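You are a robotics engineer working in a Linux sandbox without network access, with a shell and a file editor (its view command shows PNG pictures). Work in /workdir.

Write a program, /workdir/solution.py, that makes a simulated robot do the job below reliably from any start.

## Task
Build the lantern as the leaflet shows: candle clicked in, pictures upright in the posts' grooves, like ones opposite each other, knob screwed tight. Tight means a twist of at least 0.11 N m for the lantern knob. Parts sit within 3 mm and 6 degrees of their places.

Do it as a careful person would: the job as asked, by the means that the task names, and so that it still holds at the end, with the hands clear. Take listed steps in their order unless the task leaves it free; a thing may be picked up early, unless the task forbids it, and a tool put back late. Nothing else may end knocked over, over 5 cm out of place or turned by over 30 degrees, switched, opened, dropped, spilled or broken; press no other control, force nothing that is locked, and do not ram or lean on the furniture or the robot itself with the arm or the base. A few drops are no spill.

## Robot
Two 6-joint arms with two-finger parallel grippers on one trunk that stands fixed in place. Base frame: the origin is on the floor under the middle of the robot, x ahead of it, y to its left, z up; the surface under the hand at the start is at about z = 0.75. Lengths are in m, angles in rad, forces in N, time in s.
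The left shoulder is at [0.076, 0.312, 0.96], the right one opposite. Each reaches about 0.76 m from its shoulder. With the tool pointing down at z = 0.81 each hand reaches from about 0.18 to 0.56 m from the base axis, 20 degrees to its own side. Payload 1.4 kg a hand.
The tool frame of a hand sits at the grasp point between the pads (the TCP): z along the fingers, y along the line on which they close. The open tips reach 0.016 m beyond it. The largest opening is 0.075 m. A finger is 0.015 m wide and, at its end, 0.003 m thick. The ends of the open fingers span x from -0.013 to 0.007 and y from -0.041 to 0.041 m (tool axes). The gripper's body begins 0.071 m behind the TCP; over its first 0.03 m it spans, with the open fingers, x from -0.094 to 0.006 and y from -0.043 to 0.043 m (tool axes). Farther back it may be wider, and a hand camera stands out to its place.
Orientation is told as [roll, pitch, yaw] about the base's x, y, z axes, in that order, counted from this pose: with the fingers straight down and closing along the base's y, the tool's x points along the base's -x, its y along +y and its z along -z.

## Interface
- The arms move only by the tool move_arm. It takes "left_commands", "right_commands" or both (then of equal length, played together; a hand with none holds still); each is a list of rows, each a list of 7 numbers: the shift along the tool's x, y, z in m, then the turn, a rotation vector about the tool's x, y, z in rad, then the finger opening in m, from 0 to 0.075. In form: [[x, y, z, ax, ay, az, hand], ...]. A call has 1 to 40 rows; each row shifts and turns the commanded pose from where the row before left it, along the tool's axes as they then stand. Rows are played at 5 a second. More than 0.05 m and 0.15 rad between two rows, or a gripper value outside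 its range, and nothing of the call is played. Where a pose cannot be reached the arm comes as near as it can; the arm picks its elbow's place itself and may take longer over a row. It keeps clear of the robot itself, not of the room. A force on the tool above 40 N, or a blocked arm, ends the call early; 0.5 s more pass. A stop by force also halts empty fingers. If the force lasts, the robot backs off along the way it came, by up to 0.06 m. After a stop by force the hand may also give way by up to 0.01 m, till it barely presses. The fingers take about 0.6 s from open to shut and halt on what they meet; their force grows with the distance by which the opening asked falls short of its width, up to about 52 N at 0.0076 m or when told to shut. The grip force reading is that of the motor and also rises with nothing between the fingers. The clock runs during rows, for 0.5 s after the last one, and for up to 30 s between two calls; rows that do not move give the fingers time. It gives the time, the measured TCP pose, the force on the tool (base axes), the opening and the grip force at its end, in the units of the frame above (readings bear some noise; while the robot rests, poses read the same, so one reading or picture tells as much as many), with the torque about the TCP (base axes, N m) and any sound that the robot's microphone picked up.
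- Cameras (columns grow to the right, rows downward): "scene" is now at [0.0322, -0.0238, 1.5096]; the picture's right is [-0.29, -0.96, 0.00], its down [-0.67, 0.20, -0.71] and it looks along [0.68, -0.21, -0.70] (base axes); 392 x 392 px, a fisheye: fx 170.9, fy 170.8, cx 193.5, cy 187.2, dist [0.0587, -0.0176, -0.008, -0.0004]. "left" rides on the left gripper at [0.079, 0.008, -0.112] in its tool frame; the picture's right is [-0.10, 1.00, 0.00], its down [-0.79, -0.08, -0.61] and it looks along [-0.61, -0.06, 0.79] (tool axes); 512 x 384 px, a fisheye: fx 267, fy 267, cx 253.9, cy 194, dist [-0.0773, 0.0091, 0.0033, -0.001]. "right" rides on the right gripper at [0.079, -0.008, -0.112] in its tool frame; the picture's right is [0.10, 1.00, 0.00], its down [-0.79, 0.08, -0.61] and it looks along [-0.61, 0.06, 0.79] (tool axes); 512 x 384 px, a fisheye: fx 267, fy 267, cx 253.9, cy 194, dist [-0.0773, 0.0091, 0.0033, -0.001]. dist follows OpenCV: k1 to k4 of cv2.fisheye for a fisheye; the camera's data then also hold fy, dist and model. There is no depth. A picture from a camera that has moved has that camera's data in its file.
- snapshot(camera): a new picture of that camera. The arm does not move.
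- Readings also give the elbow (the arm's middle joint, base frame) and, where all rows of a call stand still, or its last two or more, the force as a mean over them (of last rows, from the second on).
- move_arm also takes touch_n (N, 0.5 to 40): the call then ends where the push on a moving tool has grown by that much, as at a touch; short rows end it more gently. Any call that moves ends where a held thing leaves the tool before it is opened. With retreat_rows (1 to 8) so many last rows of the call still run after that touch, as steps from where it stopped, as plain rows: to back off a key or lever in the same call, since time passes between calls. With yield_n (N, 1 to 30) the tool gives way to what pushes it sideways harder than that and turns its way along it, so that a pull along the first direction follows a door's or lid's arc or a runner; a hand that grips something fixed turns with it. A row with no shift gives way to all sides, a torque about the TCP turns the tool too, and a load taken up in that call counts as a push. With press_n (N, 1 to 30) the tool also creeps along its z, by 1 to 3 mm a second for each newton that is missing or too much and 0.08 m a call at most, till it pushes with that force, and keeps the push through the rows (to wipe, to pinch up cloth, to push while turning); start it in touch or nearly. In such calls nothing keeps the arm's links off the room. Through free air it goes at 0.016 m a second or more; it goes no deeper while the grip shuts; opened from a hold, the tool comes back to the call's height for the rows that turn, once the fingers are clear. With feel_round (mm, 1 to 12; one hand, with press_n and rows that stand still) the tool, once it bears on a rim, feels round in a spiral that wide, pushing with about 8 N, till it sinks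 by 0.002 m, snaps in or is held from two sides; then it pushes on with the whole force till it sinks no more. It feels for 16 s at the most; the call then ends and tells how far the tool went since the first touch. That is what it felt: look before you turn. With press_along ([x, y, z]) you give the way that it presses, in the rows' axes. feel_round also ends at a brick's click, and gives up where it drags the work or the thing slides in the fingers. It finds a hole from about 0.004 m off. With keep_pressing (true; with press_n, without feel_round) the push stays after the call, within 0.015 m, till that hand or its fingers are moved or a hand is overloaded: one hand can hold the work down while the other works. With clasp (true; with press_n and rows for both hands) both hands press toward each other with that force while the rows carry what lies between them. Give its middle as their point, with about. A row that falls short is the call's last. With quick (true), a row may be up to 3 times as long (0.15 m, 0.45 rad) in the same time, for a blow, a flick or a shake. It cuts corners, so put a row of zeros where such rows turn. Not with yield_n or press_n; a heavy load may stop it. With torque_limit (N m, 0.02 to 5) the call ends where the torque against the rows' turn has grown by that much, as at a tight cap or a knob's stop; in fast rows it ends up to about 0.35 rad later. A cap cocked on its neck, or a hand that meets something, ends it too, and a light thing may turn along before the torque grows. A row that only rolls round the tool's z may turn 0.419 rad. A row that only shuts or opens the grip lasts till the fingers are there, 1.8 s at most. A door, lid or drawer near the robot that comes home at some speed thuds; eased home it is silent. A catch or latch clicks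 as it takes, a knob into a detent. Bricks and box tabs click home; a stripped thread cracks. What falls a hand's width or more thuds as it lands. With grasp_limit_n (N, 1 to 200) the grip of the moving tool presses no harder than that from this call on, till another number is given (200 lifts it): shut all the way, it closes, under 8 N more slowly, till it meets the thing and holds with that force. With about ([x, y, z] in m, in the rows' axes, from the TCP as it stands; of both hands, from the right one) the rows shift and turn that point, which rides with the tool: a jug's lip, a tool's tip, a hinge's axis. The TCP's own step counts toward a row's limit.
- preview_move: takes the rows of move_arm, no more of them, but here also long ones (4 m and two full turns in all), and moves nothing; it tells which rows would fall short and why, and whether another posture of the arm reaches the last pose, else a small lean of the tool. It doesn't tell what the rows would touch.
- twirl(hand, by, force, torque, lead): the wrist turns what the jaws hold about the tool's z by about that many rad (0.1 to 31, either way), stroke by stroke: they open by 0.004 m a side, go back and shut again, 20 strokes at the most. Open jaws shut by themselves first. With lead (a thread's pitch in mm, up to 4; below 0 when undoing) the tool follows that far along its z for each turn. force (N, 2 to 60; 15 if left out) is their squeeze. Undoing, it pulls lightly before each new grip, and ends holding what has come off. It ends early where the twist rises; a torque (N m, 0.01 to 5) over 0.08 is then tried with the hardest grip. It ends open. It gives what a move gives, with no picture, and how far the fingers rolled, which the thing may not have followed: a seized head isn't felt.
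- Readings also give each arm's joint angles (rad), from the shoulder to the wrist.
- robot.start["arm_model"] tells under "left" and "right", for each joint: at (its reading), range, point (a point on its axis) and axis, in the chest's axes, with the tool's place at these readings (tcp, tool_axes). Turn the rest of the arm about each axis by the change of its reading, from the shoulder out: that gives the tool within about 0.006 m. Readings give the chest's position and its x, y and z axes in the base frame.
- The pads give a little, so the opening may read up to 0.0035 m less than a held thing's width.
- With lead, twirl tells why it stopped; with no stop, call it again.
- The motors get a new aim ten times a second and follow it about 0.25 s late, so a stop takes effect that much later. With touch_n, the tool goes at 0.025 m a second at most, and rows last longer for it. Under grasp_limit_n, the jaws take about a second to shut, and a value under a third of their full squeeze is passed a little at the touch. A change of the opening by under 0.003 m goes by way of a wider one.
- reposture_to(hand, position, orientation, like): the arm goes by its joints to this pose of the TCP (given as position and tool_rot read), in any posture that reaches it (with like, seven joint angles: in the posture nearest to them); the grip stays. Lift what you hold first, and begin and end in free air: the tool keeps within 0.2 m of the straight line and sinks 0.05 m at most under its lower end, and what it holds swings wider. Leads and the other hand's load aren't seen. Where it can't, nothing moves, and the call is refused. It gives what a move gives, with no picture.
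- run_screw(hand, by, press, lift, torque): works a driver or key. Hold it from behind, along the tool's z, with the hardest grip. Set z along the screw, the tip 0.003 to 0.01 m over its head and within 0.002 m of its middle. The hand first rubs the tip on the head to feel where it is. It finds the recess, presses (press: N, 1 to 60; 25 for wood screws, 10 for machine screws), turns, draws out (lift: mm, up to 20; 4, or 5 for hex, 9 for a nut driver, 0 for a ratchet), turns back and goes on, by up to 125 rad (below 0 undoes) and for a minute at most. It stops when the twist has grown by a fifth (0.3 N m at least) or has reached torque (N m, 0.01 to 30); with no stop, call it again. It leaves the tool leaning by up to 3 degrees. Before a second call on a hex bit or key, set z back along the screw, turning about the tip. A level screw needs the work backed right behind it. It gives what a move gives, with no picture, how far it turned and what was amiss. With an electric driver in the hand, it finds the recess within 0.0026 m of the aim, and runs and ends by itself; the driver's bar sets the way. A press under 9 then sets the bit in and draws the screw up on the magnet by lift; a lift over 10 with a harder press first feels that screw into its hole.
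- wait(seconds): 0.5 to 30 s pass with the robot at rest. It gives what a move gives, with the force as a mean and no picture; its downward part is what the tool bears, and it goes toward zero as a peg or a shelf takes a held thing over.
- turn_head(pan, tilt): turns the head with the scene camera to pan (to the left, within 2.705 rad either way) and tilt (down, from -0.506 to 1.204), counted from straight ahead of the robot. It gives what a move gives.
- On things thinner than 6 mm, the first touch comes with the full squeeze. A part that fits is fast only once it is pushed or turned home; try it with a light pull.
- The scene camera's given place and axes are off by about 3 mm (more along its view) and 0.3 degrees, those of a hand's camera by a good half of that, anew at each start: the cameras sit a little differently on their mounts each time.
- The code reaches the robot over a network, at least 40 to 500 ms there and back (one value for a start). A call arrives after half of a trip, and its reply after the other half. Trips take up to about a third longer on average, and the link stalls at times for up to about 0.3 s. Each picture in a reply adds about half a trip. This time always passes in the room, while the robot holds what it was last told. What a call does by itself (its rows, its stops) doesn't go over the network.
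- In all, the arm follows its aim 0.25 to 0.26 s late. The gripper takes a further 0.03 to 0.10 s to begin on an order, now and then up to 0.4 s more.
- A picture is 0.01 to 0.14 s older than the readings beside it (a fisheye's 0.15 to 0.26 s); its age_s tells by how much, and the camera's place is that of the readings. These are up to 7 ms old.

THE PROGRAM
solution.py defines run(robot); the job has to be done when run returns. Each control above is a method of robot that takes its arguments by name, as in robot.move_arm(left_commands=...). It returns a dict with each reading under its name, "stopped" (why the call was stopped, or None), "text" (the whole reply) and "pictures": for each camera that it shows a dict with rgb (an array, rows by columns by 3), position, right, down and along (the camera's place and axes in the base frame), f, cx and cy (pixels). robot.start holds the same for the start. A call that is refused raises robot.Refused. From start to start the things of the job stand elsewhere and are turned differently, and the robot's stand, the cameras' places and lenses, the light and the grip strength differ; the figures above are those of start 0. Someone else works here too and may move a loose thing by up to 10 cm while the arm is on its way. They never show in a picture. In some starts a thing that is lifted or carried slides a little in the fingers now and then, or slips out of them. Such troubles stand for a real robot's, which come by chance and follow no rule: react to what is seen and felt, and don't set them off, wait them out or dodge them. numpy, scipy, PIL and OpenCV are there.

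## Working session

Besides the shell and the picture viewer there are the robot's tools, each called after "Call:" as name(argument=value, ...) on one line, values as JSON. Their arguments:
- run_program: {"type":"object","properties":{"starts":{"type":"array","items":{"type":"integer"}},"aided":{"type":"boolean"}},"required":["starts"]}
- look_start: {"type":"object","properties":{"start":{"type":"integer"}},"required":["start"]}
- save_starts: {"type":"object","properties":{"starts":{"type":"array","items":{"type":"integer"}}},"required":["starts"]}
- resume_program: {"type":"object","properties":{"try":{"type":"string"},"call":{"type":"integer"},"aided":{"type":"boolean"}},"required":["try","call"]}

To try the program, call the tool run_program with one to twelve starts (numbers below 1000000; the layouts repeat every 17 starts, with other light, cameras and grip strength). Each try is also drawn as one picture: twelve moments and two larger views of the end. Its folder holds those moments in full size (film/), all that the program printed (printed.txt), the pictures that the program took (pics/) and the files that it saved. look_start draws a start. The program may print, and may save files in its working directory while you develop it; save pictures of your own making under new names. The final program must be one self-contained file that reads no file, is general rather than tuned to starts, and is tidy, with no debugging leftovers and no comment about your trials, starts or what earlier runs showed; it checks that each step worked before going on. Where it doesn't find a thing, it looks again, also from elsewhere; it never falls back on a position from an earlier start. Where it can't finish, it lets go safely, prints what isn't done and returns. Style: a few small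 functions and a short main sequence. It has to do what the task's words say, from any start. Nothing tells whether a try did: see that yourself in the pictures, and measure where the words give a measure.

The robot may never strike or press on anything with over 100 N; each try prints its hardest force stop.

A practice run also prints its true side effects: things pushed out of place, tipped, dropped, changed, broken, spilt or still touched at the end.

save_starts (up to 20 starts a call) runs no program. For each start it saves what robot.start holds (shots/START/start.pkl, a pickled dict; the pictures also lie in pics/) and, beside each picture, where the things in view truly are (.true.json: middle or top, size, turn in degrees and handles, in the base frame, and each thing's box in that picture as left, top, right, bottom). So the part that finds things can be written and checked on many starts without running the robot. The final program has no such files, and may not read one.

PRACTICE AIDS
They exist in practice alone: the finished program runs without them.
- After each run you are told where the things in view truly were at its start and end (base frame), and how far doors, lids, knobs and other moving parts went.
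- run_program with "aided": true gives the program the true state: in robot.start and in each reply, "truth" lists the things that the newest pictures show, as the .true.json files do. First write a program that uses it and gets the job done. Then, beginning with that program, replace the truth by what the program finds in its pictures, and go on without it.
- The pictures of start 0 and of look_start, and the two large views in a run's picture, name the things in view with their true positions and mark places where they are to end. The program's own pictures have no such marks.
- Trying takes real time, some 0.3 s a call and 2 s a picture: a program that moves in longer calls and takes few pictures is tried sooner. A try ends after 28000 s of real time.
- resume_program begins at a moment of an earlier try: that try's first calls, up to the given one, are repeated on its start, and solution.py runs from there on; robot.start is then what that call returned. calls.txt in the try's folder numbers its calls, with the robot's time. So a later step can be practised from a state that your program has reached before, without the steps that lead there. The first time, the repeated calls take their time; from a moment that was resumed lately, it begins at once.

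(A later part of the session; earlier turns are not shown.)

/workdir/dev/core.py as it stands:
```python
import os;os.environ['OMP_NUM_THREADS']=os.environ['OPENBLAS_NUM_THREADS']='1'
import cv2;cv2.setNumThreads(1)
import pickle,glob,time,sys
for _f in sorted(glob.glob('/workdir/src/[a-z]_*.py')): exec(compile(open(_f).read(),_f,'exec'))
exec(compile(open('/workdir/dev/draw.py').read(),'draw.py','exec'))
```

```bash
cd /workdir; cat src/g_build.py src/h_job.py; cat dev/hooks.py dev/b.sh dev/build.py
```

```text
# ---------------------------------------------------------------- taking and putting

# floor: lowest height of the fingertips on the part, width: between them (mm); step: turn between its grips,
# alike: turn after which it fits its seat again (degrees); entry: height over the seat at which it meets it,
# clear: height at which it is free all round (mm); push: force that takes it home (N).
# A close fit is started askew: the part leans by cock (degrees in x and y), so that its corner (mm) dips in
# first, this far short of its place (mm), and is dragged (N) till that corner meets the walls.
Kind = collections.namedtuple('Kind', 'floor width step alike entry clear push corner cock short drag',
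                              defaults=[(0, 0, 0), (0, 0), (0, 0), (0, 0)])
PANEL = Kind(80, 3, 180, 180, 100.5, 112, 3, (0, 1.5, 0), (0, 9), (0, 1.5), (0, 1))
KINDS = {'base': Kind(22.5, 41, 15, 90, 0, 0, 0), 'candle': Kind(12, 34, 15, 15, 8, 9, 15),
         'post': Kind(88, 16, 90, 360, 11, 11, 3, (3.4, 3.4, 0), (7, 7), (2.5, 2.5), (1, 1)),
         'blossom panel': PANEL, 'fish panel': PANEL, 'top frame': Kind(50, 13.6, 90, 90, 11, 11, 6),
         'large roof': Kind(23.5, 34, 90, 90, 42, 78, 3, (-7, -7, 22), (-4, -4), (2, 2), (0.5, 0.5)),
         'small roof': Kind(19.5, 26, 90, 90, 10, 42, 3, (-7, -7, 18), (-4, -4), (2, 2), (0.5, 0.5)),
         'knob': Kind(14, 28, 15, 15, 12, 12, 3)}
PINCH = at(-2 * MM, 0, 7 * MM)       # the middle of the pads, in the tool's axes
BACK = at(z=-45 * MM)                # where the tool waits before a grip and after it


def grip_pose(kind, yaw, tilt, lean=0):
    """The tool's pose in the axes of a part that it holds."""
    height = kind.floor + 8.5 * (np.cos(tilt * DEG) + abs(np.sin(tilt * DEG)))
    return tool(0, 0, height * MM, yaw * DEG, 0) @ turn(0, lean * DEG) @ turn(1, -tilt * DEG) @ inv(PINCH)


class Seat:
    """Where a part belongs: a pose in a thing's axes, shifted as the posts that take the part stand."""

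    def __init__(self, holder, local, posts=()):
        self.holder, self.local, self.posts = holder, local, posts

    @property
    def pose(self):
        T = self.local if self.holder is None else self.holder.pose @ self.local
        if not self.posts:
            return T
        mouths = np.array([(6, 0, 112), (0, 6, 112)] if len(self.posts) == 2 else [(0, 0, 112)]) * MM
        tops = np.array([min(put(inv(T) @ post.pose, mouths)[:, :2] @ [1, 1j], key=abs) for post in self.posts])
        middle, order = tops.mean(), len(tops)
        return T @ at(middle.real, middle.imag, 0, np.angle(((tops - middle) ** order).sum() * (1 if order == 2 else -1)) / order)


class Builder(Bench):
    """Takes parts and puts them in their seats."""

    def holds(self, arm, part, pose, lift, leans=(0,)):
        """The grips (yaw and tilt) with which the arm can hold the part at this pose, with their cost and lean."""
        kind, found, obstacles = KINDS[part.name], {}, self.obstacles(arm, [self.other(arm), *part.family()])
        hand = hand_shape(round(kind.width + 22))
        for yaw, tilt, lean in itertools.product(range(0, 360, kind.step), range(0, 51, 5 if kind.step > 15 else 10), leans):
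            T = pose @ grip_pose(kind, yaw, tilt, lean)
            if (yaw, tilt) in found and found[yaw, tilt][0] < 3 or leeway(backward(arm.side, T)) < -0.3:
                continue
            cost = max(strain(arm.joints_for(U)) for U in (T, T @ BACK, at(z=lift) @ T)) + abs(lean) / 2
            room = cost < np.inf and gap([(hand, T), (hand, T @ BACK)], obstacles, 12 * MM)
            if room > 1.5 * MM:
                found[yaw, tilt] = min(found.get((yaw, tilt), (np.inf,)), (cost + 4 * MM / room + ((tilt - 25) / 30) ** 2, lean))
        return found

    def plan(self, part, pose):
        """The best way to get the part to the pose: cost, arm, grip, the same with its lean, and the part's turn in its seat."""
        kind, options = KINDS[part.name], []
        for arm in self.arms:
            takes = self.holds(arm, part, part.pose, 25 * MM, (0, 3, -3, 6, -6, 9, -9) if kind is PANEL else (0,))
            puts = takes and self.holds(arm, part, pose, (kind.clear + 12) * MM)
            crossing = arm.side * (pose[1, 3] - part.pose[1, 3]) > 0.03 and part is not self.base
            options += [(takes[a][0] + puts[b][0] + 1.5 * crossing, arm, a, takes[a][1], b[0] - a[0]) for a in takes for b in puts
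                        if a[1] == b[1] and (b[0] - a[0]) % kind.alike == 0]
        if not options:
            return np.inf, None, None, None, None
        cost, arm, grip, lean, spin = min(options, key=lambda o: o[0])
        return cost, arm, grip_pose(kind, *grip), grip_pose(kind, *grip, lean), turn(2, spin * DEG)

    def take(self, part, seat):
        """Grips the part so that it can go to the seat, and lifts it."""
        kind = KINDS[part.name]
        _, arm, grip, leaning, spin = self.plan(part, seat.pose)
        if arm is None:
            raise Failed(f'no grip takes the {part.name} to its place')
        if gap([(hand_shape(75), part.pose @ leaning @ BACK)], [(hand_shape(75), self.other(arm).pose)], 0.08) < 0.08:
            self.park(self.other(arm))
        arm.grip = (kind.width + 22) * MM
        self.travel(arm, part.pose @ leaning @ BACK)
        for offset in (at(z=-20 * MM), np.eye(4)):
            if not self.look(arm).seen.get(part):
                raise Failed(f'the {part.name} is not where it was')
            arm.line(part.pose @ leaning @ offset)
        arm.settle(part.pose @ leaning, PINCH[:3, 3], 1.2 * MM)
        arm.fingers(0)
        if not -4.5 * MM < arm.opening - kind.width * MM < 2 * MM or arm.opening < 0.5 * MM:
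            arm.fingers((kind.width + 22) * MM)
            arm.line(arm.pose @ BACK)
            raise Failed(f'the fingers missed the {part.name}')
        seat.local = seat.local @ spin
        self.hold(arm, part, inv(grip))
        arm.line(at(z=25 * MM) @ arm.pose, free=False)
        self.check_hold(arm, part)

    def hold(self, arm, part, local):
        A = adjoint(inv(local) @ PINCH)
        part.set(arm, local, A @ spread(1.5, 0.3, 1.5, 0.7, 2, 0.7) @ A.T)

    def check_hold(self, arm, part):
        """Sees how the part sits in the fingers, even if it has slid."""
        A = adjoint(inv(part.local) @ PINCH)
        for slide in (1, 4):
            part.loosen(A @ spread(1, 0.1, 1, 0.2, 2, 0.2) @ A.T * slide ** 2)
            if self.look(arm).seen.get(part):
                return
        raise Failed(f'the {part.name} does not show in the fingers')

    def over(self, part, seat, height):
        """The tool pose that has the part this many mm over its seat."""
        return seat.pose @ at(z=height * MM) @ inv(part.local)

    def askew(self, part, seat, side, height, short=1.0):
        """The tool pose that has the part leaning to this side, with its corner this many mm over the rim."""
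        kind = KINDS[part.name]
        corner, (x, y) = at(*np.r_[side, 1] * kind.corner * MM), side * kind.cock * DEG
        place = at(*-short * side * kind.short * MM, (kind.entry + height) * MM)
        return seat.pose @ place @ corner @ turn(1, x) @ turn(0, -y) @ inv(part.local @ corner)

    def release(self, part, seat):
        """Lets go of the part and draws the hand back."""
        arm, local = part.parent, seat.local if seat.holder else part.pose
        arm.relax()
        arm.fingers((KINDS[part.name].width + 20) * MM)
        part.set(seat.holder, local, spread(1, 1, 1, 0.7, 0.7, 2) if seat.holder else spread(3, 3, 2, 0.1, 0.1, 2))
        arm.line(arm.pose @ BACK)
        return arm

    def set_down(self, part, seat):
        """Stands the held part on the table."""
        arm = part.parent
        self.travel(arm, self.over(part, seat, 15))
        self.check_hold(arm, part)
        arm.settle(self.over(part, seat, 8), part.local[:3, 3], 1.5 * MM)
        arm.line(self.over(part, seat, -8), free=False)
        seat.local = at(*part.pose[:2, 3], TABLE + 1 * MM, heading(part.pose))
        self.release(part, Seat(None, seat.local))
        part.local = seat.local
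        if not self.look(arm).seen.get(part):
            self.locate(part)

    def height(self, part, seat):
        return (inv(seat.pose) @ part.pose)[2, 3] / MM

    def sides(self, part, seat):
        """The sides to which the part can be dragged, the best first: away from the shoulder it slides most easily."""
        arm, obstacles = part.parent, self.obstacles(part.parent, [self.other(part.parent)])
        outward = put(inv(seat.pose), [0.06, 0.3 * arm.side, 0])[:2]

        def cost(side):
            T = self.askew(part, seat, side, 0)
            return (min(strain(arm.joints_for(T)), 9) + 3 * unit(side * KINDS[part.name].drag) @ unit(outward)
                    + 9 * (gap(self.bodies(arm, T)[:1], obstacles) < 3 * MM))
        return sorted(CORNERS, key=cost)

    def align(self, part, seat, side, height):
        """Brings the held part askew over its seat, as both hand cameras see it."""
        arm, corner = part.parent, put(part.local, np.multiply(KINDS[part.name].corner, [0, 0, MM]))
        for _ in range(3):
            arm.settle(self.askew(part, seat, side, height), corner)
            self.look(self.other(arm))
            self.check_hold(arm, part)
            corner = put(part.local, np.multiply(KINDS[part.name].corner, [0, 0, MM]))
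            if norm((put(arm.pose, corner) - put(self.askew(part, seat, side, height), corner))[:2]) < 1.1 * MM:
                return

    def start(self, part, seat, side):
        """Sets the part down on the rim, drags it to the walls and stands it up; if it doesn't sink, stirs it."""
        arm, kind = part.parent, KINDS[part.name]
        corner = put(part.local, np.r_[side, 1] * kind.corner * MM)
        down, drag = np.array([0, 0, -2.0]), seat.pose[:3, :2] @ (side * kind.drag)
        rise = (put(arm.pose, corner) - put(self.askew(part, seat, side, 0), corner))[2]
        arm.line(at(z=-rise - 2 * MM) @ arm.pose, 3 * MM, free=False)
        sunk = self.over(part, seat, kind.entry - 4)
        arm.press(corner, (self.askew(part, seat, side, -2, 0), down + drag), (sunk, down + 0.7 * drag), (sunk, down + drag / 2))
        if self.height(part, seat) > kind.entry - 3:
            arm.press(corner, *[(seat.pose @ turn(2, 2.5 * DEG * np.sin(1.6 * a)) @ inv(seat.pose) @ sunk,
                                 down + drag / 3 + 0.07 * a * np.array([np.cos(a), np.sin(a), 0])) for a in np.arange(0, 13, 0.8)], rows=2)
        arm.relax()
        return self.height(part, seat) < kind.entry - 3

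    def enter(self, part, seat):
        """Carries the held part to its seat and starts it there. Where it stays on the rim, it is lifted and aimed again."""
        arm, kind, sides = part.parent, KINDS[part.name], self.sides(part, seat)
        poses = [self.over(part, seat, h) for h in (0, kind.entry / 2, kind.clear + 12)] + [self.askew(part, seat, s, 3) for s in sides[:2]]
        way = [(shape.grown(ELBOW_ROOM), T) for pose in poses for shape, T in self.bodies(arm, pose)[:1]]
        try:
            self.face(self.other(arm), put(seat.pose, [0, 0, (kind.entry + kind.corner[2]) * MM]), 20 * DEG, avoid=way + self.bodies(arm, poses[2]))
        except Failed:
            self.park(self.other(arm))
        self.travel(arm, self.over(part, seat, kind.clear + 12))
        self.check_hold(arm, part)
        for attempt in range(8):
            side = sides[int(attempt % 3 == 2)]
            if kind.clear > kind.entry + 3:
                arm.line(self.askew(part, seat, side, kind.clear - kind.entry + 6))
                self.align(part, seat, side, kind.clear - kind.entry + 3)
            else:
                arm.line(self.askew(part, seat, side, 6))
                self.align(part, seat, side, 3)
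            if self.start(part, seat, side):
                return
            arm.line(at(z=(kind.clear + 8 - self.height(part, seat)) * MM) @ arm.pose, free=False)
            self.check_hold(arm, part)
        raise Failed(f'the {part.name} does not go in')

    def insert(self, part, seat):
        """Puts the held part in its seat, pushes it home and sees that it stays there."""
        arm, kind = part.parent, KINDS[part.name]
        self.enter(part, seat)
        arm.line(self.over(part, seat, 0), 5 * MM, free=False)
        arm.press(part.local[:3, 3], (self.over(part, seat, 0), [0, 0, -kind.push]))
        self.release(part, seat)
        views = [self.look(arm), self.look(self.other(arm))]
        miss = untwist(inv(seat.pose) @ part.pose)
        if not any(view.seen.get(part) for view in views) or norm(miss[:3]) > 2 * MM:
            raise Failed(f'the {part.name} does not sit in its place')


# ---------------------------------------------------------------- the lantern

SIDES = [turn(2, k * np.pi / 2) @ at(0, PITCH * MM, 0.0215) for k in range(4)]
POST_PLACES = [turn(2, k * np.pi / 2) @ at(-PITCH * MM, -PITCH * MM, 0.0102) for k in range(4)]


class Lantern(Builder):
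    """The leaflet's steps."""

    def attempt(self, part, seat, put_in):
        """Takes the part and puts it in; after a mishap it finds the part again and starts over."""
        for _ in range(2):
            try:
                if part.parent not in self.arms:
                    self.take(part, seat)
                return put_in(part, seat)
            except Failed as trouble:
                print(trouble)
                self.recover(part)
        raise Failed(f'the {part.name} is not in its place')

    def recover(self, part):
        if part.parent is None:
            self.locate(part)

    def crowding(self, pose):
        """The loose parts that would be in the way of the base at this pose."""
        loose = (self.candle, self.knob, self.frame, self.large, self.small)
        return [p for p in loose if gap([(self.base.shape, pose)], [(p.shape, p.pose)], 0.04) < 0.035]

    def awkwardness(self, pose):
        """How hard it would be to get at the base at this pose, and to slide the panels in."""
        if gap([(self.base.shape, pose)], [(self.rack.shape, self.rack.pose)]) < 8 * MM or put(pose, self.base.shape.points)[:, 0].min() < self.edge:
            return np.inf
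        grips = [at(z=0.125) @ grip_pose(PANEL, yaw, tilt) for yaw in (0, 180) for tilt in (15, 30, 40)]
        worst = max(min(strain(backward(1, pose @ side @ grip)) for grip in grips) for side in SIDES)
        return worst + 0.4 * len(self.crowding(pose))

    def place_base(self):
        """Brings the base to a place beside the rack where both hands can work on it."""
        x0, y0 = max(self.edge + 0.08, 0.28), self.rack.pose[1, 3]
        places = [at(x0 + x, y0 - y, TABLE, yaw * DEG) for x in np.arange(0, 0.2, 0.02) for y in (0.195, 0.21, 0.225) for yaw in range(-30, 31, 10)]
        best = min(places, key=self.awkwardness)
        if self.awkwardness(self.base.pose) < self.awkwardness(best) + 0.3:
            best = self.base.pose
        for part in self.crowding(best):
            self.put_aside(part)
        if norm(best - self.base.pose) > 0.05:
            self.attempt(self.base, Seat(None, best), self.set_down)

    def put_aside(self, part):
        """Stands a part that is in the way on the free table left of the rack."""
        places = [at(self.edge + x, self.rack.pose[1, 3] + y, TABLE) for x in (0.1, 0.16) for y in (0.34, 0.42)]
        obstacles = [(t.shape, t.pose) for t in self.things() if t.name in SEEN]
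        places = [T for T in places if gap([(part.shape, T)], obstacles, 0.05) >= 0.05]
        self.attempt(part, Seat(None, min(places, key=lambda T: self.plan(part, T)[0])), self.set_down)

    def insert_candle(self):
        self.attempt(self.candle, Seat(self.base, at(z=0.022)), self.insert)

    def insert_posts(self):
        """Each post goes to the corner at which its grooves face inward with the least turn; the far ones go first."""
        cost = [[self.plan(post, self.base.pose @ place)[0] for place in POST_PLACES] for post in self.posts]
        order = min(itertools.permutations(range(4)), key=lambda o: sum(min(cost[i][k], 99) for k, i in enumerate(o)))
        self.posts = [self.posts[i] for i in order]
        for k in sorted(range(4), key=lambda k: -norm((self.base.pose @ POST_PLACES[k])[:2, 3] - [0.06, 0.3])):
            self.attempt(self.posts[k], Seat(self.base, POST_PLACES[k]), self.insert)

    def insert_panels(self):
        """The blossom panels go in opposite each other, then the fish panels."""
        free = list(range(4))
        for name in ('blossom panel', 'fish panel'):
            pair = [panel for panel in self.panels if panel.name == name]
            cost = {(p, k): min(self.plan(p, self.base.pose @ SIDES[k])[0], 99) for p in pair for k in free}
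            first = min(free, key=lambda k: cost[pair[0], k] + cost[pair[1], (k + 2) % 4])
            for panel, k in zip(pair, (first, (first + 2) % 4)):
                free.remove(k)
                self.attempt(panel, Seat(self.base, SIDES[k], [self.posts[(k + 2) % 4], self.posts[(k + 3) % 4]]), self.insert)

    def put_on_top(self):
        self.attempt(self.frame, Seat(self.base, at(z=0.122), self.posts), self.insert)
        self.attempt(self.large, Seat(self.frame, at(z=0.011)), self.insert)
        self.attempt(self.small, Seat(self.frame, at(z=0.047)), self.insert)

    def screw_knob(self):
        self.attempt(self.knob, Seat(self.frame, at(z=0.077)), self.insert)
# ---- dev hooks
CK=None
import zlib,base64,pickle,time,traceback,os,builtins,re
np.set_printoptions(precision=2,suppress=True,linewidth=200)
class Spy:
    def __init__(s,robot): s.r=robot;s.n=0;s.truth={};s.t=0;s.last=None;s.log=[]
    def __getattr__(s,k):
        f=getattr(s.r,k)
        if k in('start','Refused'): return f
        def call(**a):
            s.n+=1;r=f(**a);s.t=r.get('t',s.t);s.last=r
            if r.get('truth') is not None and k=='snapshot': s.truth=r['truth']
            for m in re.findall(r'(?:sound|heard|microphone)[^\n]*',r['text']): say('   SOUND',m)
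            if r.get('stopped') or 'out of reach' in r['text']: say('   STOP',k,r.get('stopped'),tail(r))
            return r
        return call
def hook(cls,name,before=None,after=None):
    f=getattr(cls,name)
    def g(s,*a,**k):
        if before: before(s,*a,**k)
        r=f(s,*a,**k)
        if after: after(s,r,*a,**k)
        return r
    setattr(cls,name,g)
SPY=None;B=None;SC=[];NL=[0]
LOGF=open('log.txt','a',buffering=1)
def say(*a): builtins.print(f'[{SPY.n} {SPY.t:.0f}s]',*a,file=LOGF)
def print(*a,**k): say('PRINT',*a);builtins.print(f'[{SPY.n}]',*a)
def tail(r): return re.sub(r'^(t:|left_|right_|left joints|right joints|chest|head)[^\n]*\n?','',r['text'],flags=re.M).replace('\n',' ')
def rel(part,seat): return untwist(inv(seat.pose)@part.pose)*np.repeat([1/MM,1/DEG],3)
hook(Bench,'fit',after=lambda s,r,view,nodes,needed=np.inf,share=0: SC.append((nodes[0],r)) if r is not None and needed<9 else 0)
def looked(s,view,arm):
    NL[0]+=1
    say(f'look {NL[0]} {arm.name}',' '.join(f"{n.name[:3]}{r:.2f}{'' if r>=SEEN[n.name] else '!'}" for n,r in SC));SC.clear()
    os.makedirs('ov',exist_ok=True);cv2.imwrite(f'ov/{NL[0]:03d}.jpg',overlay(s,view,[t for t in s.things() if t.name in SEEN]),[1,92])
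def state(b):
    d=[]
    for n in b.nodes:
        e={k:v for k,v in n.__dict__.items() if k not in('world','robot','shape','parent','camera')};e['parent']=n.parent and b.nodes.index(n.parent);d.append(e)
    return dict(nodes=d,cov=b.cov.copy(),edge=b.edge,posts=[b.nodes.index(p) for p in b.posts],n=SPY.n,nl=NL[0])
def restore(b,st):
    for n,e in zip(b.nodes,st['nodes']):
        n.__dict__.update(e);n.parent=None if e['parent'] is None else b.nodes[e['parent']]
        n.shape=hand_shape(round(n.opening/MM)) if n.name in SIDE else SHAPES.get(n.name)
    b.cov,b.edge,b.posts=st['cov'].copy(),st['edge'],[b.nodes[i] for i in st['posts']];NL[0]=st['nl']
def snapped(s,view,camera):
    os.makedirs('st',exist_ok=True)
    if camera is not s.head: pickle.dump((state(s),camera.parent.name,view.picture,SPY.truth),open(f'st/{NL[0]+1:03d}.pkl','wb'))
hook(Bench,'snapshot',after=snapped)
hook(Bench,'look',after=looked)
hook(Bench,'locate',before=lambda s,p:say('locate',p.name,p.known))
hook(Bench,'spot',after=lambda s,r,v,p:say('spot',p.name,p.known and p.pose[:2,3].round(3).tolist()))
hook(Bench,'read_rack',after=lambda s,r:say('rack',[round(heading(p.pose)/DEG) for p in s.posts],[p.name[:4] for p in s.panels]))
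def took(s,r,part,seat): a=part.parent;say('took',part.name,a.name,'opening',a.opening,'tilt',round(np.arccos(-a.pose[2,2])/DEG),'in hand',untwist(inv(G0[0])@part.local)*np.repeat([1/MM,1/DEG],3))
G0=[0]
hook(Builder,'hold',before=lambda s,arm,part,local:G0.__setitem__(0,local))
hook(Builder,'take',before=lambda s,p,seat:say('TAKE',p.name,p.pose[:3,3].round(3).tolist()),after=took)
hook(Builder,'align',after=lambda s,r,part,seat,side,h:(CUR.__setitem__(slice(None),[part,seat]),say('aligned',side,h,'miss',untwist(inv(s.askew(part,seat,side,h)@part.local)@part.pose)*np.repeat([1/MM,1/DEG],3))))
CUR=[]
hook(Arm,'press',after=lambda s,r,*a,**k:CUR and say('  pressed',len(a)-1,rel(*CUR),SPY.last.get(s.name+'_wrist_force')))
hook(Builder,'start',after=lambda s,r,part,seat,side:say('  START',part.name,r,rel(part,seat)))
hook(Builder,'release',before=lambda s,part,seat:say('release',rel(part,seat),SPY.last.get(part.parent.name+'_wrist_force')))
hook(Builder,'insert',after=lambda s,r,part,seat:say('INSERTED',part.name,rel(part,seat)))
NP=[0]
hook(Arm,'play',after=lambda s,r,*a,**k:SPY.log.append((SPY.n,s.name,s.aim,s.q,s.centre,s.way,SPY.last.get(s.name+'_wrist_force'))))
def dev_run(robot,steps):
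    global SPY,B
    SPY=Spy(robot);t=time.time()
    try:
        if CK: SPY.start=dict(robot.wait(seconds=0.5),pictures={h:robot.snapshot(camera=h)['pictures'][h] for h in SIDE})
        B=Lantern(SPY)
        if CK: st=pickle.loads(zlib.decompress(base64.b85decode(CK)));restore(B,st);SPY.n=st['n']+3
        for step in steps: say('STEP',step);pickle.dump(state(B),open(f'ck_{step}.pkl','wb'));getattr(B,step)()
        pickle.dump(state(B),open('ck_end.pkl','wb'))
    except Exception: say(traceback.format_exc());builtins.print(traceback.format_exc()[-300:])
    pickle.dump(SPY.log,open('log.pkl','wb'));print('end, real',round(time.time()-t),'cpu',round(time.process_time()))
# usage: [EXP=dev/x.py] b.sh "steps" [checkpoint.pkl or st/NNN.pkl]
cd /workdir; python3 dev/build.py dev/draw.py dev/hooks.py $EXP "def run(robot): dev_run(robot,'$1'.split())"
[ -n "$2" ] && python3 -c "
import zlib,base64,pickle
d=pickle.load(open('$2','rb'));d=d[0] if isinstance(d,tuple) else d
open('solution.py','a').write('CK='+repr(base64.b85encode(zlib.compress(pickle.dumps(d))))+'\n');print('resume at call',d['n'])"
true
import sys,glob
src=''.join(open(f).read() for f in sorted(glob.glob('/workdir/src/[a-z]_*.py')))
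for f in sys.argv[1:]: src+='\n'+(open(f).read() if f.endswith('.py') else f+'\n')
compile(src,'solution.py','exec');open('/workdir/solution.py','w').write(src);print(len(src.split('\n')),'lines')
```

```bash
cd /workdir; ls dev; cat dev/rp.py dev/draw.py; ls runs/021_start8 | head -30; ls start0/pics
```

```text
a.png
b.png
b.sh
build.py
c1.py
c2.py
col.py
core.py
dim.json
draw.py
dry.py
e1.py
e2.py
e3.py
e4.py
ed.py
f1.py
f2.py
hooks.py
k0.py
kin.py
kin_core.py
lib0.py
lib1.py
m0.py
m1.py
m2.py
m3.py
m4.py
m5.py
mask_left.npy
mask_right.npy
med_left.png
med_right.png
mont.py
probe.pkl
rp.py
src_v1
t1.py
t2.py
t3.py
t4.py
t5.py
t6.py
t7.py
t8.py
t8_0.pkl
t8_7.pkl
t9.py
tab.py
vis0.py
x1.py
x2.py
x3.py
xp1.py
xp2.py
xp3.py
xp4.py
xp5.py
xp6.py
y1.py
y2.py
y3.py
y4.py
from core import *
_h=open('/workdir/dev/hooks.py').read();NL=[0]
exec(_h[_h.index('def restore'):_h.index('def snapped')])
class _R: start=pickle.load(open('/workdir/shots/0/start.pkl','rb'))
def load(run,i):
    st,h,pic,truth=pickle.load(open(f'/workdir/runs/{run}/st/{i:03d}.pkl','rb'));b=Lantern(_R());restore(b,st);a=b.arms[h=='right']
    return b,a,View(pic,a.camera)
def zoom(b,v,P,half=30,k=7,nodes=None,gamma=0.6):
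    uv=project(v.picture,put(inv(v.camera.pose),P));o=np.round(uv).astype(int)
    im=cv2.getRectSubPix(v.picture['rgb'],(2*half+1,2*half+1),(float(o[0]),float(o[1])))[...,::-1]
    im=cv2.resize((np.clip(im/v.camera.grey.mean()/1.1,0,1)**gamma*255).astype(np.uint8),None,fx=k,fy=k,interpolation=cv2.INTER_CUBIC)
    for n in nodes or []:
        for u in (b.edges(v,n)['uv']-o+half+0.5)*k-0.5: cv2.circle(im,tuple(int(a) for a in (u*16).round()),14,(255,255,0),-1,cv2.LINE_AA,4)
    return im[::-1,::-1].copy()
def refit(b,v,a):
    b.snapshot=lambda c:v
    return b.look(a)
np.set_printoptions(precision=4,suppress=True,linewidth=200)
NAMES={'lantern base':'base','lantern post':'post','plastic candle':'candle','lantern knob':'knob','lantern parts rack':'rack','lantern parts tray':'tray'}
def truths(th): return [(NAMES.get(t['name'],t['name']),np.r_[t['centre'][:2],t['foot_top_z'][0]],t.get('yaw',0)) for t in th]
def terr(node,th):
    c=[(norm(p-node.pose[:3,3]),p,y) for n,p,y in truths(th) if n==node.name]
    if not c: return None
    _,p,y=min(c,key=lambda t:t[0]);per={'candle':1e-6,'knob':1e-6,'post':360}.get(node.name,90)
    return np.r_[(node.pose[:3,3]-p)/MM,wrap(heading(node.pose)/DEG-y,per)].round(1)
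def overlay(world,view,nodes=None,scale=2):
    rgb=view.picture['rgb'];g=150/view.camera.grey.mean()
    im=cv2.resize(np.clip(rgb[...,::-1]*g,0,255).astype(np.uint8),None,fx=scale,fy=scale,interpolation=cv2.INTER_CUBIC)
    for n in nodes or [t for t in world.things() if t.name not in SIDE]:
        for u in (world.edges(view,n)['uv'][::2]+0.5)*scale-0.5: cv2.circle(im,tuple(int(a) for a in (u*16).round()),9,(255,255,0),-1,cv2.LINE_AA,4)
    return im if im.shape[0]==im.shape[1] else im[::-1,::-1].copy()
calls.txt
ck_insert_candle.pkl
ck_insert_panels.pkl
ck_insert_posts.pkl
ck_place_base.pkl
ck_put_on_top.pkl
ck_screw_knob.pkl
ck_survey.pkl
film.png
log.pkl
log.txt
ov
printed.txt
solution.py
st
000_left.json
000_left.png
000_right.json
000_right.png
000_scene.json
000_scene.png
```

View /workdir/runs/021_start8/film.png

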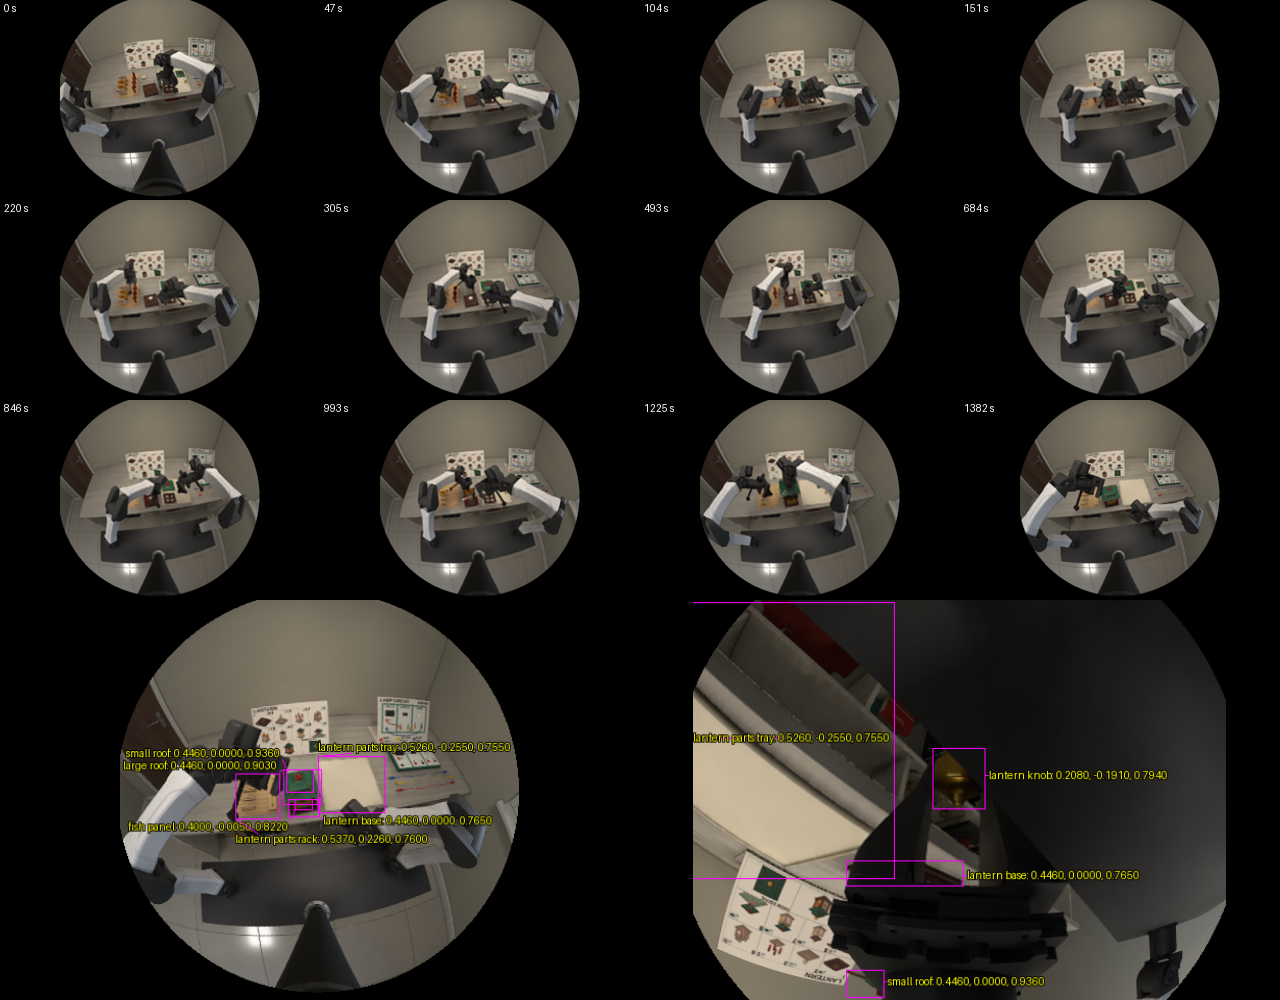

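```bash
cd /workdir; grep -v "look " runs/021_start8/log.txt | cut -c1-150 | sed -n 1,175p
```

```text
[0 0s] STEP survey
[6 14s] spot rack [0.538, 0.227]
[6 14s] spot base [0.446, 0.004]
[6 14s] spot top frame [0.445, -0.181]
[6 14s] spot large roof [0.608, -0.194]
[6 14s] spot small roof [0.604, -0.345]
[6 14s] spot knob [0.482, -0.366]
[6 14s] spot candle [0.602, 0.055]
[6 14s] locate base True
[10 39s] locate rack True
[18 54s] rack [-179, 96, 4, -179] ['blos', 'fish', 'fish', 'blos']
[18 54s] locate large roof True
[20 61s] locate knob True
[22 65s] STEP place_base
[22 65s] STEP insert_candle
[22 65s] TAKE candle [0.606, 0.054, 0.749]
[34 88s] took candle left opening 0.032 tilt 29 in hand [-2.73 -0.1  -1.01 -0.23  2.83 -0.01]
[55 120s] aligned [1 1] 3 miss [ 0.46  1.98  0.24  0.21 -0.18  0.14]
[57 126s]   pressed 3 [ 1.37  1.02  7.23  0.08 -0.35  0.2 ] [0.3, 0.1, 4.6]
[58 134s]   pressed 17 [ 2.37  2.02  7.48 -0.01 -0.65  2.19] [-0.4, 0.1, 2.7]
[59 135s]   START candle False [ 3.    0.92  8.57 -0.1  -0.76  2.19]
[68 145s] aligned [1 1] 3 miss [ 0.76 -0.19  1.5   0.18 -0.07  0.07]
[70 151s]   pressed 3 [-2.55  0.54  4.96  0.02  0.45  0.16] [1.0, -0.8, 1.8]
[71 152s]   START candle False [-1.93  0.35  6.05  0.03  0.28  0.16]
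[83 165s] aligned [-1  1] 3 miss [ 0.38  0.19  0.41 -0.03 -0.   -0.37]
[85 171s]   pressed 3 [ 0.32  0.64  6.89 -0.09  0.05 -0.15] [0.2, 0.5, 5.3]
[86 179s]   pressed 17 [ 0.65  2.48  6.99 -0.43  0.01  1.86] [-1.8, 0.2, 4.4]
[87 180s]   START candle False [ 1.38  2.3   7.89 -0.62 -0.11  1.8 ]
[95 188s] aligned [1 1] 3 miss [ 0.17  0.57  0.94 -0.07  0.03  0.4 ]
[97 194s]   pressed 3 [-1.76  1.75  7.18  0.01 -0.    0.43] [0.8, -0.4, 2.5]
[98 202s]   pressed 17 [-1.75  3.57  3.98 -0.29  0.11  2.02] [-1.4, 0.2, 1.5]
[99 203s]   START candle True [-1.09  3.24  4.58 -0.38 -0.01  1.95]
[101 206s]    SOUND heard: snap
[101 206s]   pressed 1 [-5.23  0.14 -3.48 -0.48  1.04 -0.11] [1.1, 0.5, 16.9]
[101 206s] release [-5.23  0.14 -3.48 -0.48  1.04 -0.11] [1.1, 0.5, 16.9]
[106 211s] INSERTED candle [ 0.09  0.26 -0.46 -0.03 -0.2   0.15]
[106 211s] STEP insert_posts
[106 211s] TAKE post [0.599, 0.14, 0.757]
[116 229s] PRINT the post does not show in the fingers
[137 261s] aligned [ 1 -1] 3 miss [ 1.3   2.22 -3.36  0.5  -0.31 -0.1 ]
[139 267s]   pressed 3 [ 1.11  2.29 10.19  1.09  0.94 -0.24] [2.5, -1.3, 5.5]
[140 275s]   pressed 17 [ 2.38 -3.74  9.99  0.12  0.46  1.96] [4.8, -2.8, 5.9]
[141 276s]   START post False [ 0.63 -2.04 10.84  0.38  0.76  1.83]
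[161 302s] aligned [ 1 -1] 3 miss [ 0.54 -0.95 -0.35 -0.27 -0.01  0.02]
[163 309s]   pressed 3 [ 0.02 -2.07  0.02  0.32  0.45 -0.75] [7.5, -4.3, 3.9]
[164 310s]   START post True [-1.06 -1.56  0.75  0.39  0.74 -0.82]
[166 313s]   pressed 1 [-1.19 -0.37 -0.95  0.15  0.36 -0.25] [5.1, -3.9, 9.0]
[166 313s] release [-1.19 -0.37 -0.95  0.15  0.36 -0.25] [5.1, -3.9, 9.0]
[171 317s] INSERTED post [-0.08 -0.44  0.15 -0.21 -0.19 -0.37]
[171 317s] TAKE post [0.442, 0.147, 0.756]
[181 336s] took post left opening 0.0152 tilt 24 in hand [ 3.77 -0.19 -1.27 -0.13 -1.21 -0.5 ]
[204 375s] aligned [-1  1] 3 miss [ 0.63 -0.49 -3.32  0.02 -0.54  0.05]
[206 382s]   pressed 3 [-14.66  10.68  10.65   2.01   3.     0.38] [4.1, -4.6, 5.9]
[207 389s]   pressed 17 [-13.85   8.8   10.64   2.23   2.84   2.65] [-3.4, 2.5, 2.6]
[208 390s]   START post False [-14.08   9.48  11.58   2.45   3.04   2.63]
[217 402s] aligned [-1  1] 3 miss [-0.18  0.09 -3.39 -0.25  0.59 -0.37]
[219 408s]   pressed 3 [-14.68  15.16  10.36   2.44   3.01   0.04] [1.8, -2.3, 3.6]
[220 416s]   pressed 17 [-14.31  12.88  10.25   2.57   2.79   2.19] [-2.0, 0.1, 3.9]
[221 417s]   START post False [-14.72  13.74  11.18   2.76   2.93   2.09]
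[230 428s] aligned [-1 -1] 3 miss [ 1.38  0.2   2.68  0.1  -1.99  0.17]
[232 435s]   pressed 3 [ 3.12 -0.69  9.83 -0.12 -0.97 -0.84] [1.4, -2.2, 7.4]
[233 442s]   pressed 17 [-0.21 -1.79  9.77  0.16  0.07  1.61] [-4.2, 1.5, 6.5]
[234 443s]   START post False [-0.39 -2.22  9.84 -0.01  0.22  1.68]
[255 472s] aligned [-1  1] 3 miss [-1.67 -0.23  3.27  0.16  0.44  0.25]
[257 479s]   pressed 3 [-12.6   10.76   9.85   1.86   2.55   0.34] [3.6, -3.4, 5.3]
[258 487s]   pressed 17 [-12.78   9.38   9.76   2.14   2.46   2.47] [-4.0, 3.0, 1.6]
[259 488s]   START post False [-13.01  10.01  10.48   2.32   2.6    2.48]
[280 518s] aligned [-1  1] 3 miss [-2.88  0.98  4.05  0.33  0.96 -0.12]
[282 526s]   pressed 3 [-12.73  14.09  10.24   2.12   2.55   0.08] [3.8, -3.0, 3.7]
[283 533s]   pressed 17 [-12.37  12.38  10.06   2.46   2.41   2.12] [-3.9, 1.7, 0.6]
[284 534s]   START post False [-12.33  13.46  10.88   2.61   2.43   2.04]
[293 545s] aligned [-1 -1] 3 miss [-0.25  0.01  0.29  0.23  0.29  0.19]
[295 553s]   pressed 3 [-1.33 -1.94  2.65  0.07 -0.73 -0.04] [0.6, -0.3, 1.4]
[296 554s]   START post True [-2.63 -2.13  3.65  0.27 -0.71  0.03]
[298 556s]   pressed 1 [ 0.17 -0.54 -1.64  0.13 -0.45  0.02] [2.1, -1.4, 5.6]
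[298 556s] release [ 0.17 -0.54 -1.64  0.13 -0.45  0.02] [2.1, -1.4, 5.6]
[303 561s] INSERTED post [-0.38 -0.4  -0.02 -0.24 -0.25  0.17]
[303 561s] TAKE post [0.495, 0.146, 0.756]
[312 578s] took post left opening 0.0156 tilt 24 in hand [-1.66 -1.08  0.8  -0.18  0.92 -0.08]
[329 610s] aligned [ 1 -1] 3 miss [-0.13 -0.27 -3.18  0.37  0.06 -0.14]
[331 616s]   pressed 3 [ 5.97 -7.82 10.63 -1.92 -1.16 -0.7 ] [1.0, -0.6, 5.6]
[332 624s]   pressed 17 [ 9.13 -5.85 10.97 -1.71 -1.26  1.67] [2.0, -2.4, 4.9]
[333 625s]   START post False [ 7.8  -7.47 11.63 -2.12 -1.19  1.57]
[352 649s] aligned [ 1 -1] 3 miss [-1.21  0.69 -0.96  0.76  0.19 -0.38]
[354 656s]   pressed 3 [ 9.95 -7.86 10.59 -2.1  -2.07 -0.77] [3.2, -3.3, 3.0]
[355 663s]   pressed 17 [11.92 -4.42 10.42 -1.71 -2.11  1.57] [1.9, -2.4, 2.8]
[356 664s]   START post False [11.25 -5.32 11.3  -2.15 -2.2   1.66]
[371 684s] aligned [-1 -1] 3 miss [-0.67  0.46 -0.44 -0.26 -0.03  0.09]
[373 690s]   pressed 3 [-2.34 -0.92  9.65  0.27  0.35  0.6 ] [1.1, -0.6, 6.0]
[374 698s]   pressed 17 [ 1.75 -0.02  2.56  0.1   0.03  1.76] [-0.1, -1.5, 2.4]
[375 698s]   START post True [ 0.97 -0.94  3.   -0.15  0.21  1.66]
[377 701s]   pressed 1 [-0.3  -0.25 -1.48 -0.07  0.04 -0.08] [-1.1, 0.0, 4.7]
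[377 701s] release [-0.3  -0.25 -1.48 -0.07  0.04 -0.08] [-1.1, 0.0, 4.7]
[382 706s] INSERTED post [-0.47 -1.21 -0.32  0.74  0.2   0.09]
[382 706s] TAKE post [0.547, 0.143, 0.756]
[394 727s] took post left opening 0.0155 tilt 23 in hand [-1.63 -0.83  0.05 -0.41  1.59 -0.51]
[417 765s] aligned [1 1] 3 miss [-1.09 -0.61 -0.37 -0.07 -0.13  0.15]
[419 772s]   pressed 3 [ 0.28  2.   10.71  0.42  0.33  0.08] [2.7, -1.6, 6.3]
[420 779s]   pressed 17 [-1.51  2.4   5.86  0.52  0.19  1.2 ] [0.3, -0.4, 0.4]
[421 780s]   START post True [-0.73  1.34  6.29  0.33 -0.05  1.11]
[423 783s]   pressed 1 [-1.64 -0.13  1.12  0.19  0.13 -0.15] [0.6, -0.8, 1.6]
[423 783s] release [-1.64 -0.13  1.12  0.19  0.13 -0.15] [0.6, -0.8, 1.6]
[428 788s] INSERTED post [-0.11 -0.23  1.    0.07  0.34  0.17]
[428 788s] STEP insert_panels
[428 788s] TAKE blossom panel [0.448, 0.274, 0.755]
[440 811s] took blossom panel left opening 0.002 tilt 36 in hand [-1.3  -0.17  0.45 -0.08  0.09  0.08]
[451 834s] aligned [-1 -1] 14.5 miss [-0.36  0.2   1.56 -0.06 -0.51 -0.06]
[453 841s]   pressed 3 [  6.97 -10.18  86.8   -0.97  -2.27  -0.16] [-1.7, 4.9, -1.8]
[454 842s]   START blossom panel True [ 5.21 -9.9  87.81 -0.65 -2.14 -0.  ]
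[456 848s]   pressed 1 [ 3.2  -2.47 -0.42  0.37 -0.36 -0.13] [0.3, 2.2, 2.6]
[456 848s] release [ 3.2  -2.47 -0.42  0.37 -0.36 -0.13] [0.3, 2.2, 2.6]
[461 852s] INSERTED blossom panel [ 0.13 -0.58  0.71 -0.44  0.04  1.21]
[461 852s] TAKE blossom panel [0.603, 0.267, 0.753]
[473 874s] took blossom panel left opening 0.0022 tilt 25 in hand [-0.04  0.48 -0.27  0.45  0.   -0.2 ]
[489 906s] aligned [1 1] 14.5 miss [-0.99  0.47 -0.92  0.22  0.35 -0.03]
[491 913s]   pressed 3 [12.47  2.54 77.93 -0.56 -2.41 -0.03] [2.5, -3.2, -0.5]
[492 914s]   START blossom panel True [14.99  0.51 73.07 -0.91 -2.77  0.02]
[494 920s]   pressed 1 [ 4.54  5.61  1.11  1.46 -0.22 -0.21] [0.0, -1.4, 1.7]
[494 920s] release [ 4.54  5.61  1.11  1.46 -0.22 -0.21] [0.0, -1.4, 1.7]
[499 924s] INSERTED blossom panel [ 0.36  0.87  1.07 -1.08  0.43 -3.07]
[499 924s] TAKE fish panel [0.499, 0.272, 0.754]
[511 947s] took fish panel left opening 0.0019 tilt 35 in hand [-2.78  0.05  0.88  0.06  0.76  0.16]
[533 980s] aligned [1 1] 14.5 miss [ 1.6   0.93 -0.58  0.06  0.12 -0.12]
[535 987s]   pressed 3 [ 4.92  7.57 88.26  1.04 -1.93  0.56] [-7.2, 1.7, -3.8]
[536 988s]   START fish panel True [ 4.06  7.49 89.16  0.89 -1.83  0.48]
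[538 994s]   pressed 1 [ 2.64  2.47 -0.05  0.25 -0.38  0.21] [-0.5, 0.5, 3.0]
[538 994s] release [ 2.64  2.47 -0.05  0.25 -0.38  0.21] [-0.5, 0.5, 3.0]
[543 999s] INSERTED fish panel [ 0.52 -0.82 -0.24  1.47  0.    1.12]
[543 999s] TAKE fish panel [0.552, 0.269, 0.751]
[555 1018s] took fish panel left opening 0.0023 tilt 25 in hand [-0.48 -0.22  2.75 -0.14 -1.16  0.32]
[569 1042s] aligned [-1 -1] 14.5 miss [ 0.97  0.35  1.85  0.19  0.05 -0.03]
[571 1049s]   pressed 3 [ 5.67 -5.2  95.25 -0.91  0.06  0.27] [0.7, -0.1, 1.2]
[572 1050s]   START fish panel True [ 8.43 -4.59 93.33 -0.64 -0.2   0.49]
[574 1056s]   pressed 1 [ 0.97  1.39  0.49 -0.52  0.7   0.07] [1.4, -0.2, 3.5]
[574 1056s] release [ 0.97  1.39  0.49 -0.52  0.7   0.07] [1.4, -0.2, 3.5]
[579 1060s] INSERTED fish panel [ 0.56 -0.57 -0.08 -0.54 -0.45  0.16]
[579 1060s] STEP put_on_top
[579 1060s] TAKE top frame [0.447, -0.183, 0.755]
[591 1084s] took top frame right opening 0.0132 tilt 24 in hand [-1.57  0.33 -0.15  0.04  0.34  0.3 ]
[613 1120s] aligned [1 1] 3 miss [-2.6  -1.18  2.52 -0.24  0.27  0.3 ]
[615 1126s]   pressed 3 [-2.35 -1.73 11.95  0.01  0.02  0.12] [0.5, 2.3, 6.7]
[616 1134s]   pressed 17 [ 4.6  -2.71 12.45 -0.32 -1.17  1.78] [1.3, 1.6, 4.2]
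[617 1134s]   START top frame False [ 4.88 -2.51 13.28 -0.32 -1.23  1.89]
[628 1145s] aligned [1 1] 3 miss [ 0.71 -0.08 -1.39 -0.14 -0.09 -0.  ]
[630 1150s]   pressed 3 [ 0.22 -1.14 11.82 -0.07 -0.23 -0.06] [1.9, 2.6, 8.4]
[631 1158s]   pressed 17 [ 9.22  0.49 11.51  0.19 -1.98  1.08] [1.0, 1.5, 3.9]
[632 1159s]   START top frame False [ 9.35  1.1  12.34  0.28 -2.15  1.07]
[646 1172s] aligned [-1  1] 3 miss [ 0.32  0.01 -1.26 -0.19  0.09 -0.09]
[648 1178s]   pressed 3 [-1.49 -2.09  2.26 -0.4   0.63 -0.18] [-1.2, -1.0, 0.5]
[649 1179s]   START top frame True [-0.58 -2.56  2.88 -0.29  0.57 -0.36]
[651 1182s]   pressed 1 [-1.66 -0.47  0.2   0.08  0.15  0.31] [-2.5, -1.9, 6.2]
[651 1182s] release [-1.66 -0.47  0.2   0.08  0.15  0.31] [-2.5, -1.9, 6.2]
[656 1187s] INSERTED top frame [-0.3   0.14  1.59  0.11  0.03  0.5 ]
[656 1187s] TAKE large roof [0.608, -0.196, 0.753]
[667 1207s] took large roof right opening 0.0331 tilt 28 in hand [-0.85  0.21 -0.59  0.02  0.72  0.52]
[678 1224s] aligned [1 1] 39 miss [-0.26 -0.29  1.45 -0.02  0.01 -0.08]
[680 1232s]   pressed 3 [-2.11 -1.06 28.15  0.17  0.97  0.07] [-3.8, -4.3, -2.3]
[681 1234s]   START large roof True [-0.97 -2.3  28.45  0.12  0.91 -0.07]
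[683 1237s]   pressed 1 [-0.08 -0.1   1.79  0.11  0.    0.14] [0.5, 0.5, 6.7]
[683 1237s] release [-0.08 -0.1   1.79  0.11  0.    0.14] [0.5, 0.5, 6.7]
[688 1242s] INSERTED large roof [ 0.56  0.17  0.6  -0.04  0.28 -0.06]
[688 1242s] TAKE small roof [0.604, -0.346, 0.754]
[700 1262s] took small roof right opening 0.025 tilt 29 in hand [-0.94  0.31 -1.14  0.17  1.47  0.19]
[710 1278s] aligned [1 1] 35 miss [-0.62  0.28 -0.08 -0.38  0.02 -0.1 ]
[712 1286s]   pressed 3 [-0.03  0.93  2.33  0.88 -0.02  0.13] [-2.7, -3.4, -0.2]
[713 1287s]   START small roof True [ 0.94 -0.37  3.44  0.87 -0.13 -0.1 ]
[715 1290s]   pressed 1 [-0.11  0.47  1.8   0.44 -0.05  0.14] [3.2, 2.5, 8.9]
[715 1290s] release [-0.11  0.47  1.8   0.44 -0.05  0.14] [3.2, 2.5, 8.9]
[720 1294s] INSERTED small roof [ 0.71  0.33  0.52 -0.04 -1.11  0.23]
[720 1294s] STEP screw_knob
[720 1294s] TAKE knob [0.484, -0.368, 0.752]
[730 1313s] took knob right opening 0.0263 tilt 30 in hand [ 2.71  0.51 -2.    0.65 -6.18 -0.03]
[749 1340s] aligned [1 1] 3 miss [ 0.06 -0.71  0.31  0.26 -0.36 -0.08]
[751 1346s]   pressed 3 [ 0.01  0.08  9.82  0.34 -0.26 -0.02] [-5.7, -3.7, -1.6]
[752 1353s]   pressed 17 [ 2.26 -5.28  9.63 -0.86 -0.57  2.2 ] [-1.1, -1.7, 0.2]
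```

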